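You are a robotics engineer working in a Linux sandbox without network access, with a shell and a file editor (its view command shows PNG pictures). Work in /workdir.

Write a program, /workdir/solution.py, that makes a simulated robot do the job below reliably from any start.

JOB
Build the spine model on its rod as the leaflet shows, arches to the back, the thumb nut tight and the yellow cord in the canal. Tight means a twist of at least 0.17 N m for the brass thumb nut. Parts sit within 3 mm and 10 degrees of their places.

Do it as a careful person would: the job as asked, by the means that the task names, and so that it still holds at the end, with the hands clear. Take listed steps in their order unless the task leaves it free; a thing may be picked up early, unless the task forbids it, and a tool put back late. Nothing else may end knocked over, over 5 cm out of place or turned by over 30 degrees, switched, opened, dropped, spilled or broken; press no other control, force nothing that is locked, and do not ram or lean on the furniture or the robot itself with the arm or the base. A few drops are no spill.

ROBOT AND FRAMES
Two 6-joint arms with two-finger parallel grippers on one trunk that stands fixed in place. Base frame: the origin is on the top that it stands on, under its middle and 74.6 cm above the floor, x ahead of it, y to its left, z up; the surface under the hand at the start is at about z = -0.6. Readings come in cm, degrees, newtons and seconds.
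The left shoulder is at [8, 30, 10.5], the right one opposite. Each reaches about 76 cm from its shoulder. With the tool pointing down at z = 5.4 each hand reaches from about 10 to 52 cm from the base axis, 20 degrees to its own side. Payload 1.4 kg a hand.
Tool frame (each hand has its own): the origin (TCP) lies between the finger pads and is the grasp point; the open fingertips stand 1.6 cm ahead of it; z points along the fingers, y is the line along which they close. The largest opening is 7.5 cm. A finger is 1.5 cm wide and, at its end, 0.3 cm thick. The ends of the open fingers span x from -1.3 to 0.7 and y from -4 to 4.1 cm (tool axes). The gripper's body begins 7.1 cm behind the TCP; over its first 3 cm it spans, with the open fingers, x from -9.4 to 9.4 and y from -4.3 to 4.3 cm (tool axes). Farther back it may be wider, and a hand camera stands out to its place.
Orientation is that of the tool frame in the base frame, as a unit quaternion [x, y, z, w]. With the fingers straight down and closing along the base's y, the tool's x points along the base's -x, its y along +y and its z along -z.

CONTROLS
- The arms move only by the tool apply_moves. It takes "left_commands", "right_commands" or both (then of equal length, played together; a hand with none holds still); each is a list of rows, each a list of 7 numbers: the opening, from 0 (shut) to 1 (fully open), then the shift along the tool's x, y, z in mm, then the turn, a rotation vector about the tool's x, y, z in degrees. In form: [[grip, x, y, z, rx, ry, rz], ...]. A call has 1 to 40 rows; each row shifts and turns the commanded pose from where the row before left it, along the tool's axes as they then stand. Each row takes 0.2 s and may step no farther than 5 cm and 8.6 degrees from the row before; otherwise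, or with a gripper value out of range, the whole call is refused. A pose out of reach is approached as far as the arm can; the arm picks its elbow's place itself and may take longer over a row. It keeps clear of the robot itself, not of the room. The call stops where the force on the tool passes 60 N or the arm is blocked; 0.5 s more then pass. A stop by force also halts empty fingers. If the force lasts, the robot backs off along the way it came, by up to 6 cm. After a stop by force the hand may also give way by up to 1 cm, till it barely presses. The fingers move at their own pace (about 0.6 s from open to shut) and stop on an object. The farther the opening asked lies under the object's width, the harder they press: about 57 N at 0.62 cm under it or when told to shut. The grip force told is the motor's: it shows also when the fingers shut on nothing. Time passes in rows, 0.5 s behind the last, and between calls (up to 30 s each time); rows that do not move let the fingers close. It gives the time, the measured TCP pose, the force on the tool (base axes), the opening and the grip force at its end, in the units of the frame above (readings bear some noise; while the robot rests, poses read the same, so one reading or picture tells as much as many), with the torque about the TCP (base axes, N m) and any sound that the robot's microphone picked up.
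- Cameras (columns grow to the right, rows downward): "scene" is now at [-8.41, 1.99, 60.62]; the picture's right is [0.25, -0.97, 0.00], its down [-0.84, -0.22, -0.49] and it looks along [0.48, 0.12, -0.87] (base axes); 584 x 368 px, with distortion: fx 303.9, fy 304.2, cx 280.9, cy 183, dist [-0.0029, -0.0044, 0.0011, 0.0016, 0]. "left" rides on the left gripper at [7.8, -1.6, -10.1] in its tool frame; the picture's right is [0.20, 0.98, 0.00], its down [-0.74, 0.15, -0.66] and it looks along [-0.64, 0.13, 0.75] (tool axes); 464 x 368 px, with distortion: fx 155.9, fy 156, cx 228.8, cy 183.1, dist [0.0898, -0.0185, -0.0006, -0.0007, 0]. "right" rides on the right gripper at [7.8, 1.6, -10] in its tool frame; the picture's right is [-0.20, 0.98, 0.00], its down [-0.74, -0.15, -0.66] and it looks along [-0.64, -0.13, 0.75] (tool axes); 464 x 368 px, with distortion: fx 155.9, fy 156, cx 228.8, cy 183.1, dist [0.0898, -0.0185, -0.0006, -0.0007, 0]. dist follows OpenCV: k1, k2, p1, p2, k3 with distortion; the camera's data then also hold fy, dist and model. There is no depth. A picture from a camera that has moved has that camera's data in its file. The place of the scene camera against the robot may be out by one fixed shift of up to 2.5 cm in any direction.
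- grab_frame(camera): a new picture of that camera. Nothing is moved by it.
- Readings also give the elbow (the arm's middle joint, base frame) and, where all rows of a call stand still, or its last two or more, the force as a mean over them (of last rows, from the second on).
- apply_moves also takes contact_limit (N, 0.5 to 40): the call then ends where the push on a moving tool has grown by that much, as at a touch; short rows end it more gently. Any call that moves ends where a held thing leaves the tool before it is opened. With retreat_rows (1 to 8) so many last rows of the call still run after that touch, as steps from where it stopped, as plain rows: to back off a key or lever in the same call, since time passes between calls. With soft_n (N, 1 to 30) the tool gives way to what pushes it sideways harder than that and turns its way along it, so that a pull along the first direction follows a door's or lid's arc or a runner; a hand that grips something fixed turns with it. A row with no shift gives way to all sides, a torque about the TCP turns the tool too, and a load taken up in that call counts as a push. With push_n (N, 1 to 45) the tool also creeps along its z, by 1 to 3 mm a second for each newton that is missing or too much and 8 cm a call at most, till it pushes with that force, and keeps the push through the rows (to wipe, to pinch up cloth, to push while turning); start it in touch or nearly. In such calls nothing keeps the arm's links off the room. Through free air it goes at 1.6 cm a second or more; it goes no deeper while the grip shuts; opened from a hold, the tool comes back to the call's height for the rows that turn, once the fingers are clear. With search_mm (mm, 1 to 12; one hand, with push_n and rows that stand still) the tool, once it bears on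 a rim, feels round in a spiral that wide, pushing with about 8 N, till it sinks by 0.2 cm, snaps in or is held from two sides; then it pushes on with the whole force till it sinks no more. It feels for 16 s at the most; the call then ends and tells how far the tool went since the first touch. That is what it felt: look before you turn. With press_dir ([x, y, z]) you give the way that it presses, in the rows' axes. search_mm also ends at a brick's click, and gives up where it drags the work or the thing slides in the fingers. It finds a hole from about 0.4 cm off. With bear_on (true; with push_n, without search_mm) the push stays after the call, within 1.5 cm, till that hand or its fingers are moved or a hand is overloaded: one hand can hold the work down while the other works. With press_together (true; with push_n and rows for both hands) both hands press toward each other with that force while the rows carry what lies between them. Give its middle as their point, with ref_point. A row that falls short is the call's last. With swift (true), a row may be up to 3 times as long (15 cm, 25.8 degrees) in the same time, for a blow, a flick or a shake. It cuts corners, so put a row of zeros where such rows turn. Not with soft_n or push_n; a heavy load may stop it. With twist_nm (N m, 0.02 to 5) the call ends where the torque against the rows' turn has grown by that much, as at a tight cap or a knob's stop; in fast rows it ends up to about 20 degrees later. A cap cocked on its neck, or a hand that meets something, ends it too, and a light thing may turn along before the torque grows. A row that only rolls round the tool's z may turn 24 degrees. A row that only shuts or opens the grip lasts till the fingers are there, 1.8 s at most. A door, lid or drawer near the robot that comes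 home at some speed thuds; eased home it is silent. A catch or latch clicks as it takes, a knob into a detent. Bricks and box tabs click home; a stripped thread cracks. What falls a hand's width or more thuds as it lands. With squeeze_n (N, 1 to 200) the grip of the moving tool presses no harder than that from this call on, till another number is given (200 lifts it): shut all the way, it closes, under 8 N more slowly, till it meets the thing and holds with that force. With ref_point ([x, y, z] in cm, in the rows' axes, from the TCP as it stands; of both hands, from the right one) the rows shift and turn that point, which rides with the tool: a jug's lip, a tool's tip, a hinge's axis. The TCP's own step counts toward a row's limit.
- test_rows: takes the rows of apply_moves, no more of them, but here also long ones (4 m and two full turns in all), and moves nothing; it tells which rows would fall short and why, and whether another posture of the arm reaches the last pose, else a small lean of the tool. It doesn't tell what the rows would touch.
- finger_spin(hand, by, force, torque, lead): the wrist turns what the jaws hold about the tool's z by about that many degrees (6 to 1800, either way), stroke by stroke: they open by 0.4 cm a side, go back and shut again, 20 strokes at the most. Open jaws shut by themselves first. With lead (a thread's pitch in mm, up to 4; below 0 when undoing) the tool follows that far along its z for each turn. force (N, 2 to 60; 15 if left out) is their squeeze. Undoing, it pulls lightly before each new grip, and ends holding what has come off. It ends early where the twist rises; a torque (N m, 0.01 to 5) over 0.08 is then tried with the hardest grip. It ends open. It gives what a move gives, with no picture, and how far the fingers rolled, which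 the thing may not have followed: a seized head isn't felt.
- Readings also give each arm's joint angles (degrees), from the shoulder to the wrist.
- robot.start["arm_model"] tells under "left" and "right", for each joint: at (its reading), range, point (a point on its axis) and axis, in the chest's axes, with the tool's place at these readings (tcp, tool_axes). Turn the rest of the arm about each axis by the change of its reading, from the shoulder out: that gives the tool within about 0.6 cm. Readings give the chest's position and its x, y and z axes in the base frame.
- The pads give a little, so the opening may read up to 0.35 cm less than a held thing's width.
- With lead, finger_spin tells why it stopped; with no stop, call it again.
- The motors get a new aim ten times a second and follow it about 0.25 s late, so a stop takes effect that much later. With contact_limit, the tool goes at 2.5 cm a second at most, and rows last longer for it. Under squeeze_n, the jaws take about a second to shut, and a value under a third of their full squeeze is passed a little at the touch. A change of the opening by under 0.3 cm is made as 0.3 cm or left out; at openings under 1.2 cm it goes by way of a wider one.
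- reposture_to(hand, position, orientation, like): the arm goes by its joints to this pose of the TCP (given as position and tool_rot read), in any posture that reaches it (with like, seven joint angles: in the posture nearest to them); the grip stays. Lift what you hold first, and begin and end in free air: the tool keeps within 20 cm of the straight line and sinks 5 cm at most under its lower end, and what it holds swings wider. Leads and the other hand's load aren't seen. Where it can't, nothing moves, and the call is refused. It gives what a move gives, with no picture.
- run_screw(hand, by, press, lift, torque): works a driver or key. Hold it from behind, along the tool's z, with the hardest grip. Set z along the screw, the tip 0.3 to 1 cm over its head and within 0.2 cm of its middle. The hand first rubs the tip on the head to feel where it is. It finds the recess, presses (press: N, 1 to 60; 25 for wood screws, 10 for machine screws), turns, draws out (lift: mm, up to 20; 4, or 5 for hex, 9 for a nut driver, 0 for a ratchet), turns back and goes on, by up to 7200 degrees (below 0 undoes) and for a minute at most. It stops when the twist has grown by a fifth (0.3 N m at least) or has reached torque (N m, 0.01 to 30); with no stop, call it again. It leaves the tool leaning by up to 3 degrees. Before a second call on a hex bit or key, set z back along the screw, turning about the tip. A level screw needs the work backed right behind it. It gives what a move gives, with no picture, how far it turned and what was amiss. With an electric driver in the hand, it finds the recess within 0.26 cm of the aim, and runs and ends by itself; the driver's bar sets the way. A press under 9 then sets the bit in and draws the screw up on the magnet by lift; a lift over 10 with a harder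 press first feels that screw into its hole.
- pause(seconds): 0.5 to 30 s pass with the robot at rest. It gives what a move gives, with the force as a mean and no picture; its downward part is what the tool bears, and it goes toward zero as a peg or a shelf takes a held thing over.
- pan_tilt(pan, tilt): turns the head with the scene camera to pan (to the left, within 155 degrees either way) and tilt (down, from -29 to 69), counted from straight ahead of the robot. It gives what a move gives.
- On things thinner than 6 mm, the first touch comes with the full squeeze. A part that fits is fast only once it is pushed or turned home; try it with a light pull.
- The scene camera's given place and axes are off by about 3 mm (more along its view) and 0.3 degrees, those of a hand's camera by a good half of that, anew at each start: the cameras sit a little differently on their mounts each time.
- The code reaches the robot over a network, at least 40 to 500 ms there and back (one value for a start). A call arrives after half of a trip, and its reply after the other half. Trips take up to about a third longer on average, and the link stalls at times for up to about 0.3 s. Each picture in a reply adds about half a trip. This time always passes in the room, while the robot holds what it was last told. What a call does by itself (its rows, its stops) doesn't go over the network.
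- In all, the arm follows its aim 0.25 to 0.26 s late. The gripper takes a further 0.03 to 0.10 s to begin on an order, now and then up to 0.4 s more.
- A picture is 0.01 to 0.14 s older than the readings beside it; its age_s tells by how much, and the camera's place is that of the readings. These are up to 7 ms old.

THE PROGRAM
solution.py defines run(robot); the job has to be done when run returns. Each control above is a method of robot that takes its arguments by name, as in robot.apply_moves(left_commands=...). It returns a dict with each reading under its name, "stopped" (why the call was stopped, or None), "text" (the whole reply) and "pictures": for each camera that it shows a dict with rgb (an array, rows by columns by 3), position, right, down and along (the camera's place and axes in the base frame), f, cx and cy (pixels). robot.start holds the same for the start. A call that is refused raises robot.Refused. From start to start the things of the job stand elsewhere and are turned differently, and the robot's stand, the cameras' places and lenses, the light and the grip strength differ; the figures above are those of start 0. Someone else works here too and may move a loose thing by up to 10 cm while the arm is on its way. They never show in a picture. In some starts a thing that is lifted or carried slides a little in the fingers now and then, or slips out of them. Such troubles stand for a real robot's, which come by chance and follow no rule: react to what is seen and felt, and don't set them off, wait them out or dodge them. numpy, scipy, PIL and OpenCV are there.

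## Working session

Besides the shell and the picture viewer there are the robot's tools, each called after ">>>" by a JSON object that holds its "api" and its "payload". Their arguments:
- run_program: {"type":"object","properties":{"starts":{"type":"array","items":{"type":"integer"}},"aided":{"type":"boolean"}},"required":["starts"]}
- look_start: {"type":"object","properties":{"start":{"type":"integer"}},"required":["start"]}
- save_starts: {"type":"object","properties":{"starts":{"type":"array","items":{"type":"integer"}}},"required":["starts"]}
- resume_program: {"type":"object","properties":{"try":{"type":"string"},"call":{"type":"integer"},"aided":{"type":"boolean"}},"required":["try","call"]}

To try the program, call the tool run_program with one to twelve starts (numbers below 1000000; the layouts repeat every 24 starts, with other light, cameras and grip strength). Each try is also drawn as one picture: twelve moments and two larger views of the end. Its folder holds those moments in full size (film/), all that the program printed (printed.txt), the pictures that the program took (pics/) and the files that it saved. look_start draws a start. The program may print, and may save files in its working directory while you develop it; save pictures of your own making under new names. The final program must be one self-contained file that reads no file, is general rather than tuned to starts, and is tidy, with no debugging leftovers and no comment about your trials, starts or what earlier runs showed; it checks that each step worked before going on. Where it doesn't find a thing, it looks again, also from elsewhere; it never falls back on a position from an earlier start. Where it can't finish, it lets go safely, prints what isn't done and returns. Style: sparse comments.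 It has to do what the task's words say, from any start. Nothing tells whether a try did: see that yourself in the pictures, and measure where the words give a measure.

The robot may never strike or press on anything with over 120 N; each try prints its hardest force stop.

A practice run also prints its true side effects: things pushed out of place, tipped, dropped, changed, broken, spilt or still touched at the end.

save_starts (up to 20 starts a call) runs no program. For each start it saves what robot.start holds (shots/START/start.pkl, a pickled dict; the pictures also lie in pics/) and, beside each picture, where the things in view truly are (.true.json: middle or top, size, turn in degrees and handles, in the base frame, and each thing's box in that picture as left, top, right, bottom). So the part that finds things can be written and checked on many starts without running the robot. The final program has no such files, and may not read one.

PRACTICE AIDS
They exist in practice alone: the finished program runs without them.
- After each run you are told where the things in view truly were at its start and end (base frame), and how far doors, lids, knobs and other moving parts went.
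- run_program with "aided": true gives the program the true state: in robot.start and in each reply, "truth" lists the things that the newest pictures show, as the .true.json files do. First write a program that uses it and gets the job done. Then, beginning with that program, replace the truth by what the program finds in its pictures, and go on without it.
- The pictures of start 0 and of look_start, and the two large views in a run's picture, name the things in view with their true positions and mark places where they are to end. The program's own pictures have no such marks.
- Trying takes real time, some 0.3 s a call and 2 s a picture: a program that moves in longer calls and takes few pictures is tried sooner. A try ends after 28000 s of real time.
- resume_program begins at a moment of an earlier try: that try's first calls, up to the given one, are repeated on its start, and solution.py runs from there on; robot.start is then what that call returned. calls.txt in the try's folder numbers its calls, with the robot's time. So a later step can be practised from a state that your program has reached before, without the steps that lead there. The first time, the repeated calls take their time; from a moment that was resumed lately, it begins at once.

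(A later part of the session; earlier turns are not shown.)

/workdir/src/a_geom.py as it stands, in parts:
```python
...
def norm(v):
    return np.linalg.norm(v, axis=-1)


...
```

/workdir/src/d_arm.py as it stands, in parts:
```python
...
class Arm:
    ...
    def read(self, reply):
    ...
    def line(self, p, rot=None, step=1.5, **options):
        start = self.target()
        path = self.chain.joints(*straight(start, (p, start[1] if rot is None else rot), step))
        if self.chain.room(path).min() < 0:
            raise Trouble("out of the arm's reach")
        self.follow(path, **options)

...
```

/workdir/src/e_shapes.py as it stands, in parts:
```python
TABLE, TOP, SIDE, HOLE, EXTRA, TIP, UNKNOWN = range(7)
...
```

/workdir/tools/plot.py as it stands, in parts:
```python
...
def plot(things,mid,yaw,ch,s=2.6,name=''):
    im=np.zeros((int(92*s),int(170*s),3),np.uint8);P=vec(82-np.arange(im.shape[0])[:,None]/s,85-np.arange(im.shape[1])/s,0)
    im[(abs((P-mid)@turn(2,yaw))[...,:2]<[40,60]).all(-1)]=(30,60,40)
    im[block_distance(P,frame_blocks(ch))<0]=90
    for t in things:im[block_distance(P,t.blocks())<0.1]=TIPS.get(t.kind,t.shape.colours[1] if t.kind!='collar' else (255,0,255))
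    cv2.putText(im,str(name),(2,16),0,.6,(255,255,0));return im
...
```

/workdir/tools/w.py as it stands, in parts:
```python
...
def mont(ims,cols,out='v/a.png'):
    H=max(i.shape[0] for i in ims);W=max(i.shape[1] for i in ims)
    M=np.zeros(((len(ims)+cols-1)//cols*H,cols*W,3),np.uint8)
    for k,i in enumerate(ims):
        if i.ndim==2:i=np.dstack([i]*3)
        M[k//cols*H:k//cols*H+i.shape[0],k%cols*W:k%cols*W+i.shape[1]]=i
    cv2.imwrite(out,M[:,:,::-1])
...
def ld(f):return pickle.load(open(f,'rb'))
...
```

```bash
cd /workdir && cat src/b_space.py src/d_arm.py; cat tools/cands.py; cat dbg.py; ls -la /tmp/c?.pkl
```

```text
class Trouble(Exception):
    """A step did not go as planned; the caller may look again and retry."""


def block(centre, top, yaw=0.0, half=(0.0, 0.0), radius=0.0):
    """An upright obstacle: a rectangle with rounded corners that rises to top."""
    return [centre[0], centre[1], yaw, half[0], half[1], radius, top]


def block_distance(points, blocks):
    x, y, yaw, a, b, radius, top = np.array(blocks, np.float32).T
    points = points.astype(np.float32)
    dx, dy = points[..., :1] - x, points[..., 1:2] - y
    c, s = np.cos(np.radians(yaw)), np.sin(np.radians(yaw))
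    u, v = np.maximum(abs(c * dx + s * dy) - a, 0), np.maximum(abs(c * dy - s * dx) - b, 0)
    side, above = np.sqrt(u * u + v * v) - radius, points[..., 2:] - top
    outside = np.sqrt(np.maximum(side, 0) ** 2 + np.maximum(above, 0) ** 2)
    return (outside + np.minimum(np.maximum(side, above), 0)).min(-1)


def frame_blocks(chain, pole=75.0):
    frame = [block((0, 0), 3.5, radius=5.8), block((-2, 0), pole, half=(2, 0), radius=4.0)]
    for foot in (chain.base, chain.base * [1, -1, 1]):
        frame += [block(foot, 16.0, radius=6.5), block(foot, 2.6, half=(3.8, 10.2), radius=0.6)]
    return frame


def finger_balls(opening):
    half = opening / 2
    shape = [(0.0, 0.0, 1.0, 0.7), (-0.3, 0.3, 0.0, 0.9), (-1.0, 0.5, -1.0, 1.1),
             (-0.8, 0.9, -3.0, 1.3), (-3.0, 0.9, -3.0, 1.4),
             (-1.0, 1.2, -5.5, 1.7), (-4.2, 1.2, -5.5, 1.8), (-7.5, 1.2, -6.6, 1.7)]
    return np.array([(x, s * (half + y), z, r) for x, y, z, r in shape for s in (-1, 1)])


def hand_balls(mirror):
    rails = [(x, y, -8.4, 1.8) for x in (-1.2, -4.4, -7.7) for y in (-3, 0, 3)]
    motor = [(-4.4, 0, -11.5, 3.2), (-4.4, 0, -16.0, 3.5)]
    camera = [(x, -mirror * y, -11.2, r) for x, y, r in ((0.5, 0.7, 0.9), (3, 1.0, 0.9), (5.5, 1.3, 0.9))]
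    return np.array(rails + motor + camera + [(8.5, -mirror * 1.75, -11.0, 1.75)])


class Body:
    """An arm as a set of balls, the hand's first."""

    ARM_RADII = np.array([3.8, 4.6, 3.8, 3.5, 3.5, 4.5, 5.5, 4.2, 3.8, 3.8])

    def __init__(self, chain, opening, load=None):
        self.chain = chain
        self.load = np.zeros((0, 4)) if load is None else load
        self.tool = np.vstack([self.load, finger_balls(opening), hand_balls(chain.mirror)])
        self.radii = np.r_[self.tool[:, 3], self.ARM_RADII]

    def centres(self, q):
        p, rot = self.chain.pose(q)
        hand = p[..., None, :] + self.tool[:, :3] @ np.swapaxes(rot, -1, -2)
        shoulder, elbow, knuckle, wrist = np.moveaxis(self.chain.skeleton(q)[0], -2, 0)
        across = heading(90 - self.chain.mirror * q[..., 0])
        motor = wrist + 6.0 * np.cross(unit(wrist - knuckle), across)
        arm = ([motor] + [knuckle + t * (elbow - knuckle) for t in np.linspace(0, 1, 6)]
               + [elbow + t * (shoulder - elbow) for t in (0.25, 0.5, 0.75)])
        return np.concatenate([hand, np.stack(arm, -2)], -2)

    def clearance(self, q, blocks, others=None):
        """The least gap to the table, the blocks, the robot's own frame and the other arm."""
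        c, r, n = self.centres(q), self.radii, len(self.tool)
        gaps = [(block_distance(c, blocks) - r).min(-1), (c[..., 2] - r)[..., len(self.load) + 6:].min(-1)]
        gaps.append((block_distance(c[..., :-3, :], frame_blocks(self.chain)) - r[:-3]).min(-1))
        gaps.append((norm(c[..., :n, None, :] - c[..., None, -6:, :]) - r[:n, None] - r[-6:]).min((-1, -2)) - 0.5)
        if others is not None:
            gaps.append((norm(c[..., ::2, None, :] - others[:, :3]) - r[::2, None] - others[:, 3]).min((-1, -2)) - 4)
        return np.where(self.chain.room(q) > 1, np.min(gaps, 0), -9)

    def height(self, q):
        return (self.centres(q)[..., 2] - self.radii).min(-1)


def between(a, b, step=2.0):
    return np.linspace(a, b, int(abs(b - a).max() / step) + 2)[1:]


def route(chain, start, goal, free):
    """Corners of a free path in joint space, from two trees that grow toward each other."""
    rng = np.random.default_rng(0)
    weight = np.array([1, 1, 1, 0.6, 0.4, 0.3])

    def grow(tree, target):
        branch = min(tree, key=lambda b: norm((b[-1] - target) * weight))
        steps = between(branch[-1], target)
        good = np.cumprod(free(steps)).sum()
        reached = good == len(steps)
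        if reached or good > 2:
            tree.append(branch + [steps[-1 if reached else good * 2 // 3]])
        return reached

    trees = [[start]], [[goal]]
    if grow(trees[0], goal):
        return [goal]
    for i in range(600):
        target = start + rng.uniform() * (goal - start) + rng.normal(0, rng.uniform(5, 45), 6)
        if i % 6 < 2:
            p, rot = chain.pose((start, goal)[i % 2])
            target = chain.joints(p + rng.uniform([-7, -7, 0], [7, 7, 14]), rot)
        grow(trees[i % 2], target)
        if grow(trees[1 - i % 2], trees[i % 2][-1][-1]):
            break
    else:
        return None
    corners = trees[0][-1] + trees[1][-1][-2::-1]
    for _ in range(2):
        points = np.vstack([corners[0]] + [between(a, b, 12) for a, b in zip(corners, corners[1:])])
        kept = [0]
        while kept[-1] < len(points) - 1:
            ahead = range(len(points) - 1, kept[-1] + 1, -1)
            kept.append(next((k for k in ahead if free(between(points[kept[-1]], points[k])).all()), kept[-1] + 1))
        corners = list(points[kept[::-1]])
    return corners[1:]


def straight(start, end, step=1.5, angle=4.0):
    """Poses along a straight move, without the first."""
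    shift, twist = end[0] - start[0], to_rotvec(end[1] @ start[1].T)
    t = np.linspace(0, 1, int(max(norm(shift) / step, norm(twist) / angle)) + 2)[1:, None]
    return start[0] + t * shift, from_rotvec(t * twist) @ start[1]


class Arm:
    """Drives one arm along joint paths and makes up for the friction in its joints."""

    FRICTION = np.array([0.2, 0.42, 0.4, 0.42, 0.3, 0.36])
    STIFFNESS = np.array([80, 80, 80, 10, 10, 10])
    SPAN = 7.5

    def __init__(self, robot, side):
        self.robot, self.side = robot, side
        self.chain = Chain(robot.start, side)
        self.q, self.play, self.grip, self.lost = None, 0.0, 1.0, False
        self.read(robot.start)
        self.aim = self.goal = self.q
        self.bias, self.middle = np.zeros(3), np.zeros(3)

    def read(self, reply):
        q = np.array(reply[self.side + "_joint angles"], float)[JOINTS]
        p = self.chain.nominal(q + np.eye(7, 6, -1) * 0.1)[0]
        slope = (p[1:] - p[0]) * 10
        q += slope @ np.linalg.solve(slope.T @ slope + 0.12 * np.eye(3), reply[self.side + "_position"] - p[0])
        if self.q is not None:
            self.play = np.clip(self.play + (q[0] - self.q[0]) / 0.12, -1, 1)
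        self.q, self.reply = q, reply
        self.lost |= "left the tool" in (reply.get("stopped") or "")
        self.opening = reply[self.side + "_opening"]

    def pose(self):
        return self.chain.pose(self.q, self.play)

    def target(self):
        return self.chain.pose(self.goal)

    def sync(self):
        """Make the robot's commanded pose the one that the arm stands in."""
        self.aim = self.goal = self.q
        p, rot = self.chain.nominal(self.q)
        try:
            self.read(self.robot.reposture_to(hand=self.side, position=p.tolist(),
                                              orientation=Rotation.from_matrix(rot).as_quat().tolist()))
        except self.robot.Refused:
            pass

    def rows(self, path):
        p, rot = self.chain.nominal(np.vstack([self.aim, path]))
        back = np.swapaxes(rot[:-1], 1, 2)
        return np.c_[np.full(len(back), self.grip), 10 * apply(back, np.diff(p, axis=0)), to_rotvec(back @ rot[1:])]

    def send(self, path, **options):
        rows = self.rows(path)
        pieces = np.maximum(norm(rows[:, 1:4]) / 48, norm(rows[:, 4:]) / 8.3).astype(int) + 1
        path = np.vstack([np.linspace(a, b, n + 1)[1:] for a, b, n in zip([self.aim, *path], path, pieces)])
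        for first in range(0, len(path), 40):
            part = path[first:first + 40]
            self.read(self.robot.apply_moves(**{self.side + "_commands": self.rows(part).tolist()}, **options))
            self.aim = part[-1]
            short = any(words in self.reply["text"] for words in ("out of reach", "would meet"))
            if short or self.reply["stopped"]:
                why = self.reply["stopped"] or "fell short"
                self.sync()
                raise Trouble(f"the {self.side} arm stopped: {why}")

    def follow(self, path, **options):
        lead = self.FRICTION * np.clip(np.diff(np.vstack([self.q, path]), axis=0) / 0.1, -1, 1)
        self.goal = path[-1]
        self.send(path + lead, **options)

    def line(self, p, rot=None, step=1.5, **options):
        start = self.target()
        path = self.chain.joints(*straight(start, (p, start[1] if rot is None else rot), step))
        if self.chain.room(path).min() < 0:
            raise Trouble("out of the arm's reach")
        self.follow(path, **options)

    def swing(self, corners):
        path = [self.goal]
        for corner in corners:
            p, rot = self.chain.nominal(np.linspace(path[-1], corner, 21))
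            turns = to_rotvec(rot[1:] @ np.swapaxes(rot[:-1], 1, 2))
            count = 20 * max(norm(np.diff(p, axis=0)).max() / 4.2, norm(turns).max() / 7.5)
            path += list(np.linspace(path[-1], corner, int(count) + 2)[1:])
        self.follow(np.array(path[1:]))

    def shift(self, by, step=1.5):
        self.line(self.target()[0] + by, step=step)

    def lower(self, q):
        """Come down into a posture, with a stop just above it to take out the error."""
        path = self.chain.raised(q, [3.0, 1.8, 1.0, 0.4, 0.0])
        self.follow(path[:3])
        self.follow(path[3:] + np.clip(path[2] - self.q, -1.2, 1.2))

    def rise(self, height):
        self.follow(self.chain.raised(self.goal, height * np.array([0.15, 0.4, 0.7, 1.0])))

    def hover(self, point, rot, offset, tolerance):
        """Bring the tool's point offset onto point, repeating one approach from above till it lands well."""
        for _ in range(5):
            path = self.chain.joints(point - rot @ offset + self.bias + np.outer([1.5, 0.8, 0.3, 0], UP), rot)
            path[0] -= [0.5, 0, 0, 0, 0.8, 0.8]
            self.follow(path)
            error = point - self.carried(offset)
            self.bias = np.clip(self.bias + 0.8 * error, -0.7, 0.7)
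            if norm(error * [1, 1, 0.4]) < tolerance:
                break

    def bear(self, q, point, force, torque):
        """Go to a posture while the hand, held fast, exerts this force at point and this torque."""
        p, rot = self.chain.pose(q + np.eye(7, 6, -1))
        axes = to_rotvec(rot[1:] @ rot[0].T)
        levers = (np.degrees(p[1:] - p[0]) + np.cross(axes, point - p[0])) / 100
        self.follow([q + np.degrees((levers @ force + axes @ torque) / self.STIFFNESS)])
        self.goal = q

    def carried(self, offset):
        p, rot = self.pose()
        return p + rot @ offset

    def jaws(self, width, **options):
        self.grip, self.lost = min(width / self.SPAN, 1.0), False
        self.send(self.aim[None], **options)

    def view(self):
        picture = self.robot.grab_frame(camera=self.side)["pictures"][self.side]
        return View(picture, self.chain, self.q, self.play, self.opening)
__name__='x'
exec(open('tools/prep.py').read())
out=[]
for name in sys.argv[2:]:
    j=job(name);V=j.V[:23];W=j.world;T=truths(j.D,V[-1].t)
    if name=='036_start58':l=W.all('leaflet')[0];l.p,l.yaw=vec(64.1,34.5,0),-9
    T+=[t for t in W.parts() if t.score>.8 and not any(norm(t.p-u.p)<3 for u in T)]
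    W.things=[t for t in W.things if t.kind in FIXTURES]
    for i in(0,1,4,7,11,14,18):
        v=V[i]
        for kind in('vertebra','cord','disc','nut','collar'):
            for t in W.candidates(v,kind):
                u=min(T,key=lambda u:block_distance(t.p,u.blocks())-3*(family(u.kind)==kind and norm(u.p-t.p)<2))
                ok=family(u.kind)==kind and norm(u.p-t.p)<(2 if kind!='cord' else 6);out.append((name,i,kind,ok,u.kind if block_distance(t.p,u.blocks())<2 else '-',vars(t),unit(v.p-t.p)[2]))
pickle.dump(out,open(sys.argv[1],'wb'))


import pickle,time,traceback
np.set_printoptions(suppress=True,precision=2,linewidth=220)
PICS=[];TRUTH=[];MOV=[];NOW=[0];JOB=[]
def say(*a):print(f'{NOW[0]:.0f}',*[round(float(x),2) if isinstance(x,(float,np.floating)) else x for x in a],flush=True)
class Spy:
    def __init__(s,r):s.r=r;s.start=r.start;s.Refused=r.Refused;s.n=0;TRUTH.append((0,r.start.get('truth') or []))
    def __getattr__(s,k):
        def call(**kw):
            s.n+=1;d=getattr(s.r,k)(**kw);NOW[0]=d.get('clock',NOW[0])
            if d.get('truth') and k=='grab_frame':TRUTH.append((NOW[0],d['truth']))
            if k!='grab_frame':
                MOV.append((s.n,k,kw,{a:b for a,b in d.items() if a not in('pictures','text','truth')}))
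                extra=[l for l in d['text'].split('\n') if l and not l.startswith(('clock','left_','right_','chest','head','left joints','right joints'))]
                if extra and k=='apply_moves' or d['stopped']:say('  !!',s.n,d['stopped'],extra)
            return d
        return call
_view=View.__init__
def _v(s,picture,owner,q=None,play=0.0,opening=0.0):
    _view(s,picture,owner,q,play,opening);j=JOB[0];s.index=len(PICS)
    PICS.append(dict(pic=dict(picture,rgb=cv2.imencode('.png',picture['rgb'])[1]),side='scene' if q is None else 'left' if owner.mirror>0 else 'right',q=q,play=play,opening=opening,t=NOW[0],qs=[a.q for a in j.arms],cal=owner.cal.copy()))
View.__init__=_v
def true(kind,p):
    c=[t for t in TRUTH[-1][1] if kind in t['name'].split() and 'holder' not in t['name']]
    if c:t=min(c,key=lambda t:norm(t['centre']-p));return np.array(t['centre']),t['yaw'],t.get('tilt')
def save(j):pickle.dump(dict(cals=[o.cal for o in j.calibration.owners],things=[vars(t) for t in j.world.things],middle=j.world.middle,yaw=j.world.yaw,top=j.top,mids=[a.middle for a in j.arms],builder=j.builder and j.builder.side,n=j.robot.n),open(f'S{j.robot.n}.pkl','wb'))
def hook(cls,name,after=None,before=None):
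    f=getattr(cls,name)
    def g(s,*a,**k):
        if before:before(s,*a)
        r=f(s,*a,**k)
        if after:after(s,r,*a)
        return r
    setattr(cls,name,g)
def things(s):return ' '.join(f'{t.kind[:3]}({t.p[0]:.0f},{t.p[1]:.0f}){t.score:.2f}' for t in s.world.things)+f' missing {s.world.missing()}'
hook(Rig,'__init__',lambda s,r,*a:JOB.append(s))
hook(Rig,'survey',lambda s,r:say('survey',things(s)))
hook(Rig,'calibrate',lambda s,r,*a:say('cal',r*156,len(s.calibration.pairs),len(s.calibration.marks),*[a.middle[1] for a in s.arms]))
hook(Rig,'explore',lambda s,r:say('explored',things(s)),lambda s:say('explore',s.world.missing()))
hook(Builder,'prepare',lambda s,r:say('prepared',s.builder.side,s.stand.p,s.stand.yaw,things(s)))
hook(Handler,'inspect',lambda s,r,t,g,a:say(' look',len(PICS)-1,t.kind,r,t.p[:2],(t.p-s._p)[:2],t.yaw,t.score,true(t.kind,t.p)),lambda s,t,*a:setattr(s,'_p',t.p))
hook(Handler,'pick',lambda s,r,t,g:say(' pick',t.kind,g.arm.side,g.twist,g.tilt,'open',g.arm.opening,'off',s.held.offset-g.pose(t.p,t.yaw)[1].T@(t.p-g.pose(t.p,t.yaw)[0])))
hook(Handler,'put',lambda s,r,p,y:say(' put',p[:2],y))
hook(Arm,'hover',lambda s,r,p,rot,off,tol:say('  hover',s.robot.n-s._n,'at',(s.carried(off)-JOB[0].stand.p)@turn(2,JOB[0].stand.yaw),'err',p-s.carried(off),'bias',s.bias),lambda s,*a:setattr(s,'_n',s.robot.n))
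hook(Builder,'slide',lambda s,r,z:say('  seat',(s.builder.carried(s.held.offset)-s.stand.p)@turn(2,s.stand.yaw),s.top,s.builder.reply[s.builder.side+'_ft_force']))
for _n in('mount','tighten','lay_cord'):hook(Builder,_n,None,lambda s,*a,n=_n:(say('==',n,*a,'call',s.robot.n),save(s)))
_run=run
def main(robot):_run(robot)
def run(robot):
    try:main(Spy(robot))
    except Exception:print(traceback.format_exc())
    say('end',time.process_time())
    pickle.dump(dict(pics=PICS,truth=TRUTH,mov=MOV,start={k:v for k,v in robot.start.items() if k!='pictures'}),open('D.pkl','wb'));print(' '*3000)

_loc=locate
def locate(v,m,g,*a):
    r=_loc(v,m,g,*a)
    if a==(11,):say('  track',g.kind,g.p[:2],r.p[:2],r.score)
    if a==(11,32) and r.score>.6 and (norm(r.p-g.p)>.8 or abs(r.yaw-g.yaw)>2):say('  stand',(r.p-g.p)[:2],r.yaw-g.yaw,r.score)
    return r
hook(Builder,'find_rod',lambda s,r:say('rod',s.stand.p,s.stand.p-s._p),lambda s:setattr(s,'_p',s.stand.p.copy()))
hook(Builder,'snug',lambda s,r,*a:say('snug',r))
hook(Builder,'probe',lambda s,r,p,rot,off,*a:say('  probe',r,(p-s.stand.p)@turn(2,s.stand.yaw),(s.builder.carried(off)-s.stand.p)@turn(2,s.stand.yaw)))
hook(Builder,'gauge',lambda s,r,*a:say('gauge',r))
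def after(s,r,*a):
    s.builder.view()
    if not a:say('final',*[(t['name'][:9],t['centre'],t['yaw'],t.get('tilt')) for t in TRUTH[-1][1] if any(n in t['name'] for n in('cord model','nut','purple'))])
hook(Builder,'mount',after);hook(Builder,'lay_cord',after)ls: cannot access '/tmp/c?.pkl': No such file or directory
```

```bash
cd /workdir && for i in $(seq 1 110); do pgrep -f cands.py >/dev/null || break; sleep 5; done; ls -la /tmp/c?.pkl; cat tools/prep.py; cat tools/w.py
```

```text
-rw-r--r-- 1 agent agent 194531 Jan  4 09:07 /tmp/c1.pkl
-rw-r--r-- 1 agent agent 208683 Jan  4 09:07 /tmp/c2.pkl
# offline replay of survey + calibration + search on the pictures of runs
exec(open('tools/w.py').read())
from multiprocessing import Pool
cv2.setNumThreads(1)
def truths(D,t1):
    T=[]
    for tt,l in D['truth']:
        if tt<=t1:
            for x in filter(None,map(thing,l)):
                if not any(u.kind==x.kind and norm(u.p-x.p)<2 for u in T):T.append(x)
    return T
def report(W,T,tol):
    out=[];E=[];used=[]
    for t in T:
        c=[u for u in W.all(family(t.kind)) if norm(u.p-t.p)<5]
        if not c:out.append(f'MISS {t.kind}{t.p[:2].round()}');continue
        u=min(c,key=lambda u:norm(u.p-t.p));dy=wrap(u.yaw-t.yaw,t.shape.period or 1);E.append(u.p-t.p);used.append(u)
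        if u.kind!=t.kind:out.append(f'NAME {t.kind}->{u.kind}')
        if abs(dy)>(10 if t.kind not in FIXTURES else 3):out.append(f'yaw {t.kind} {dy:.0f}')
    E=norm(E-np.median(E,0));out+=[f'off {u.kind} {e:.1f}' for u,e in zip(used,E) if e>tol]
    return out+[f'FALSE {u.kind}{u.p[:2].round()}{u.score:.2f}' for u in W.things if u not in used and (u.kind not in FIXTURES or any(t.kind==u.kind for t in T))]
def go(name):
    j=job(name);V=j.V;C=j.calibration;C.adopt(C.mean)
    t1=float([l for l in open(sorted(glob.glob(f'runs/*{name}'))[-1]+'/printed.txt') if ' prepared ' in l][0].split()[0])+.6
    V=[v for v in V if v.t<t1];T=truths(j.D,t1)
    for v in V:v.update()
    t0=time.time();W=j.world=World(V[2]);W.search(V[:3]);a=report(W,T,2.0);t2=time.time()
    j.calibrate(V[:18],(4.5,3));[v.update() for v in V];e=j.calibrate([v for v in V[18:] if v.q is not None],(1.5,));W.review(C.views,1.0);m=W.missing();W.search(C.views)
    print(name,round(t2-t0),a,'\n    ',round(time.time()-t2),round(e*156,2),m,report(W,T,.8),'low',[f'{t.kind[:3]}{t.score:.2f}' for t in W.things if t.score<.72],flush=True)
if __name__=='__main__':Pool(2).map(go,sys.argv[1:],1)
import sys,pickle,json,glob,os,time
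for _f in sorted(glob.glob('/workdir/src/[a-w]_*.py')):exec(compile(open(_f).read(),_f,'exec'))
np.set_printoptions(suppress=True,precision=2,linewidth=170)
def mont(ims,cols,out='v/a.png'):
    H=max(i.shape[0] for i in ims);W=max(i.shape[1] for i in ims)
    M=np.zeros(((len(ims)+cols-1)//cols*H,cols*W,3),np.uint8)
    for k,i in enumerate(ims):
        if i.ndim==2:i=np.dstack([i]*3)
        M[k//cols*H:k//cols*H+i.shape[0],k%cols*W:k%cols*W+i.shape[1]]=i
    cv2.imwrite(out,M[:,:,::-1])
def warp(cam,P,img=None):
    uv=cam.project(P).astype(np.float32);return cv2.remap(cam.rgb if img is None else img,uv[...,0],uv[...,1],cv2.INTER_CUBIC)
def ld(f):return pickle.load(open(f,'rb'))
def thing(t):
    n=t['name'];k=next((k for k in ('holder','stand','leaflet','disc','collar','nut','cord',*TIPS) if k in n.split()),None);c=vec(*t['centre'][:2],0);y=t['yaw']+90
    if k is None or k=='stand' and 'spine' not in n:return None
    if k in TIPS:c=c-heading(y)*(t['size'][1]-VERTEBRAE[k][1])/2
    if k=='stand':c=c-heading(y)*1.25
    if k=='cord':c=c-heading(y)*2.4
    return Thing(k,c,y)
def draw(v,things,s=2,col=(255,0,255),im=None):
    im=cv2.resize(v.rgb,None,fx=s,fy=s,interpolation=cv2.INTER_CUBIC) if im is None else im
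    for t in things:
        for pts,l in t.shape.solids:
            uv=(v.project(pts@turn(2,t.yaw).T+t.p)+.5)*s-.5;cv2.polylines(im,[cv2.convexHull((uv*16).astype(np.int32))],True,col,1,cv2.LINE_AA,4)
    return im
def crop(v,t,size=300,others=()):
    uv=v.project(t.shape.points@turn(2,t.yaw).T+t.p);c=(uv.min(0)+uv.max(0))/2;s=min(size/(np.ptp(uv,axis=0).max()*1.15+6),8)
    im=cv2.getRectSubPix(draw(v,[t,*others],s),(size,size),tuple(map(float,(c+.5)*s)));cv2.putText(im,'%s %.2f'%(t.kind,t.score),(2,12),0,.45,(255,255,0));return im
def load_run(name,call=None):
    d=sorted(glob.glob(f'/workdir/runs/*{name}'))[-1];D=ld(d+'/D.pkl')
    ch={s:Chain(D['start'],s) for s in('left','right')};ch['scene']=Head()
    Ss=sorted(glob.glob(d+'/S*.pkl'),key=lambda f:int(os.path.basename(f)[1:-4]));S=ld(d+f'/S{call}.pkl' if call else Ss[0]) if Ss else None
    if S:
        for k,c in zip(('left','right','scene'),S['cals']):ch[k].cal=c
    V=[]
    for p in D['pics']:
        v=View(dict(p['pic'],rgb=cv2.imdecode(p['pic']['rgb'],1)),ch[p['side']],p['q'],p['play'],p['opening']);v.t=p['t'];v.side=p['side']
        balls=np.vstack([np.c_[Body(ch[s],7.5).centres(q),Body(ch[s],7.5).radii] for s,q in zip(('left','right'),p['qs']) if s!=p['side']])
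        v.robot=frame_blocks(ch['left'],12.0),balls*[1,1,1,1.25];V.append(v)
    W=World.__new__(World)
    if S:
        W.middle,W.yaw,W.refuted,W.things=S['middle'],S['yaw'],[],[]
        for t in S['things']:x=Thing.__new__(Thing);x.__dict__.update(t);W.things.append(x)
    return D,V,W,ch
def job(name,call=None):
    D,V,W,ch=load_run(name,call)
    class R:start=D['start'];Refused=Exception
    j=Builder(R);j.calibration.adopt(np.concatenate([ch[k].cal for k in('left','right','scene')]));j.world=W;j.builder=j.arms[0];j.D,j.V=D,V
    for v in V:v.owner=dict(zip(('left','right','scene'),j.calibration.owners))[v.side]
    for a in j.arms:a.q=a.aim=a.goal=PARK
    return j
```

```bash
cd /workdir && cat > /tmp/an.py <<'E'
exec(open('tools/w.py').read())
C=ld('/tmp/c1.pkl')+ld('/tmp/c2.pkl')
import matplotlib;matplotlib.use('Agg');import matplotlib.pyplot as plt
f,A=plt.subplots(3,4,figsize=(17,11))
for i,k in enumerate(('disc','nut','cord','collar')):
    for c in C:
        if c[2]!=k or c[5]['score']<.5:continue
        col=np.log(np.maximum(c[5]['colours'],1)+8);d=col[TOP]-col[TABLE];s=c[5]['score']
        m='g' if c[3] else {'cord':'y','nut':'orange','-':'k','disc':'b','collar':'gray'}.get(c[4],'r')
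        A[0,i].plot(s,d[2]-d[0],'.' if c[1]>2 else '+',color=m);A[1,i].plot(s,d[1]-d[0],'.'if c[1]>2 else '+',color=m);A[2,i].plot(s,col[TABLE]@[-.6,1,-.4],'.'if c[1]>2 else '+',color=m)
    A[0,i].set_title(k+' b-r');A[1,i].set_title('g-r');A[2,i].set_title('table green')
plt.tight_layout();plt.savefig('v/a.png',dpi=80)
E
python3 /tmp/an.py 2>&1 | tail -3
```

```text
    import matplotlib;matplotlib.use('Agg');import matplotlib.pyplot as plt
    ^^^^^^^^^^^^^^^^^
ModuleNotFoundError: No module named 'matplotlib'
```

View /workdir/v/a.png

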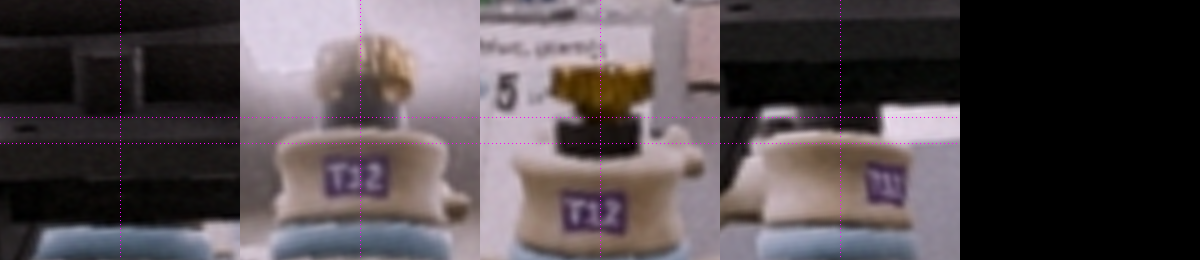

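```bash
cd /workdir && cat >> tools/w.py <<'E'
def scatter(P,title,w=380,h=280):
    im=np.full((h,w,3),255,np.uint8);xy=np.array([p[:2] for p in P],float);lo,hi=xy.min(0),xy.max(0)
    f=lambda x,y:(int(35+(x-lo[0])/(hi[0]-lo[0])*(w-45)),int(h-20-(y-lo[1])/(hi[1]-lo[1])*(h-40)))
    for a in(0,1):
        st=10**np.floor(np.log10((hi[a]-lo[a])/1.6))
        for t in np.arange(np.ceil(lo[a]/st),hi[a]/st)*st:
            p,q=(f(t,lo[1]),f(t,hi[1])) if a==0 else (f(lo[0],t),f(hi[0],t));cv2.line(im,p,q,(225,225,225));cv2.putText(im,f'{t:.2g}',(p[0]-10,h-5) if a==0 else (0,p[1]+4),0,.35,(0,0,0))
    for p in P:cv2.circle(im,f(*p[:2]),2 if len(p)<4 or p[3] else 3,p[2],-1 if len(p)<4 or p[3] else 1)
    cv2.putText(im,title,(40,12),0,.45,(0,0,0));return im
E
cat > /tmp/an.py <<'E'
exec(open('tools/w.py').read())
C=ld('/tmp/c1.pkl')+ld('/tmp/c2.pkl');ims=[]
for r,n in enumerate(('b-r','bright','table green')):
  for i,k in enumerate(('disc','nut','cord','collar')):
    P=[]
    for c in C:
        if c[2]!=k or c[5]['score']<.5:continue
        col=np.log(np.maximum(c[5]['colours'],1)+8);d=col[TOP]-col[TABLE];s=c[5]['score']
        m=(0,170,0) if c[3] else {'cord':(200,200,0),'nut':(255,140,0),'-':(0,0,0),'disc':(0,0,255),'collar':(130,130,130)}.get(c[4],(255,0,0))
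        P.append((s,(col[TOP][2]-col[TOP][0],d.mean(),col[TABLE]@[-.6,1,-.4])[r],m,c[1]>2))
    ims.append(scatter(P,k+' '+n))
mont(ims,4)
E
python3 /tmp/an.py 2>&1 | tail -3
```

```text
(no output)
```

View /workdir/v/a.png

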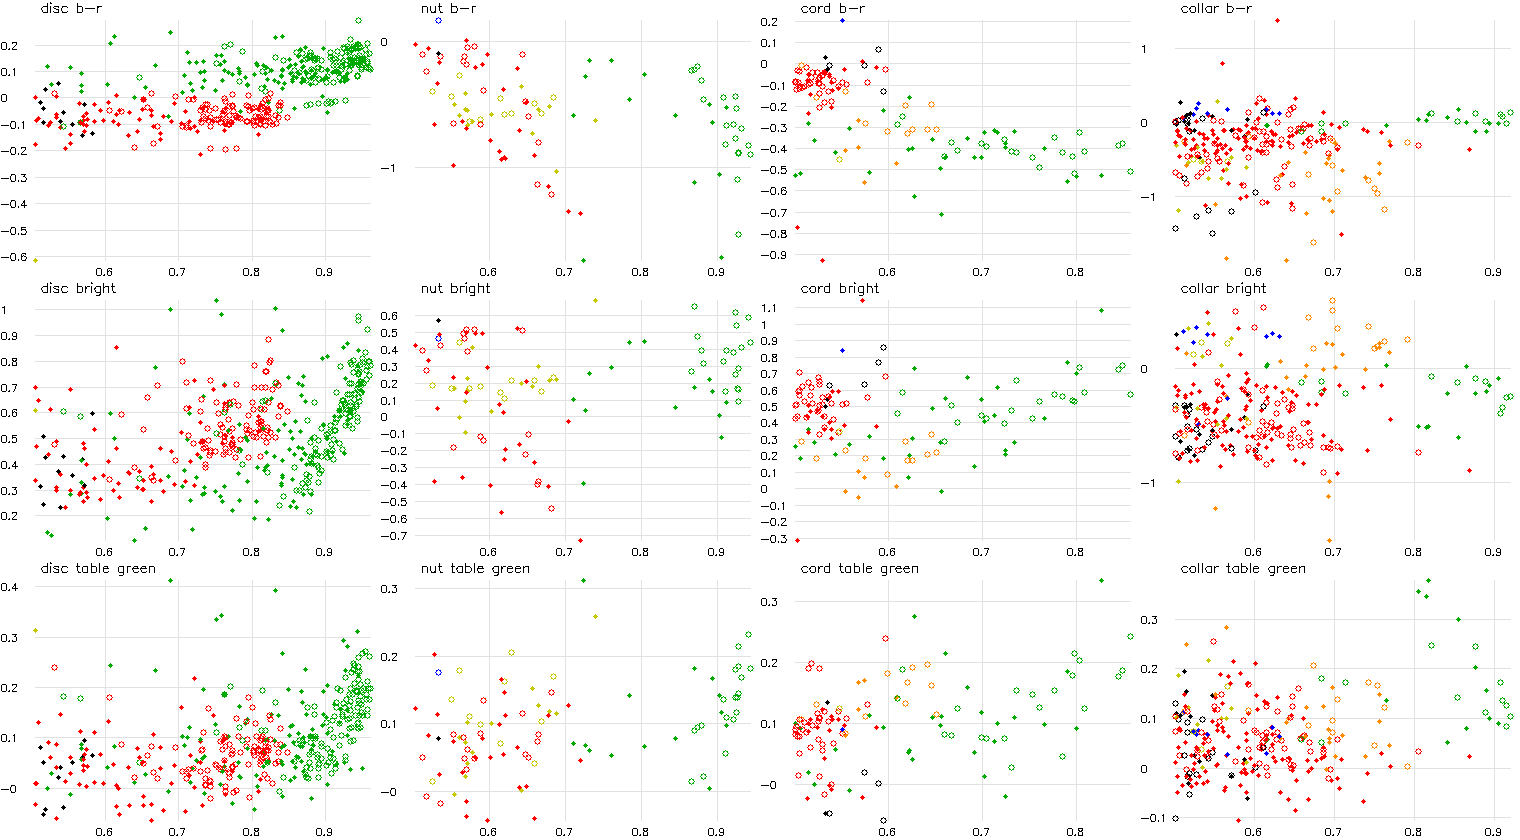

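```bash
cd /workdir && cat > /tmp/an.py <<'E'
exec(open('tools/w.py').read())
C=ld('/tmp/c1.pkl')+ld('/tmp/c2.pkl');ims=[]
for k,n in (('disc',0),('disc',1),('disc',2),('collar',0),('collar',3),('vertebra',0),('vertebra',4),('vertebra',5)):
    P=[]
    for c in C:
        if c[2]!=k or c[5]['score']<.5:continue
        raw=c[5]['colours'];col=np.log(np.maximum(raw,1)+8);d=col[TOP]-col[TABLE];s=c[5]['score'];e=raw[TOP]-raw[TABLE]
        m=(0,170,0) if c[3] else {'cord':(200,200,0),'nut':(255,140,0),'-':(0,0,0),'disc':(0,0,255),'collar':(130,130,130)}.get(c[4],(255,0,0))
        P.append((s,np.clip((d[2]-d[0],(e[2]-e[0])/norm(e),col[TOP][2]-col[TOP][0]-.6*(col[TABLE][2]-col[TABLE][0]),(col[SIDE]-col[TABLE]).mean(),col[TABLE]@[-.6,1,-.4],c[6])[n],-2 if n==3 else -.6,1 if n==5 else .4),m,c[1]>2))
    ims.append(scatter(P,k+' '+str(n)))
mont(ims,4)
E
python3 /tmp/an.py 2>&1 | tail -3
```

```text
(no output)
```

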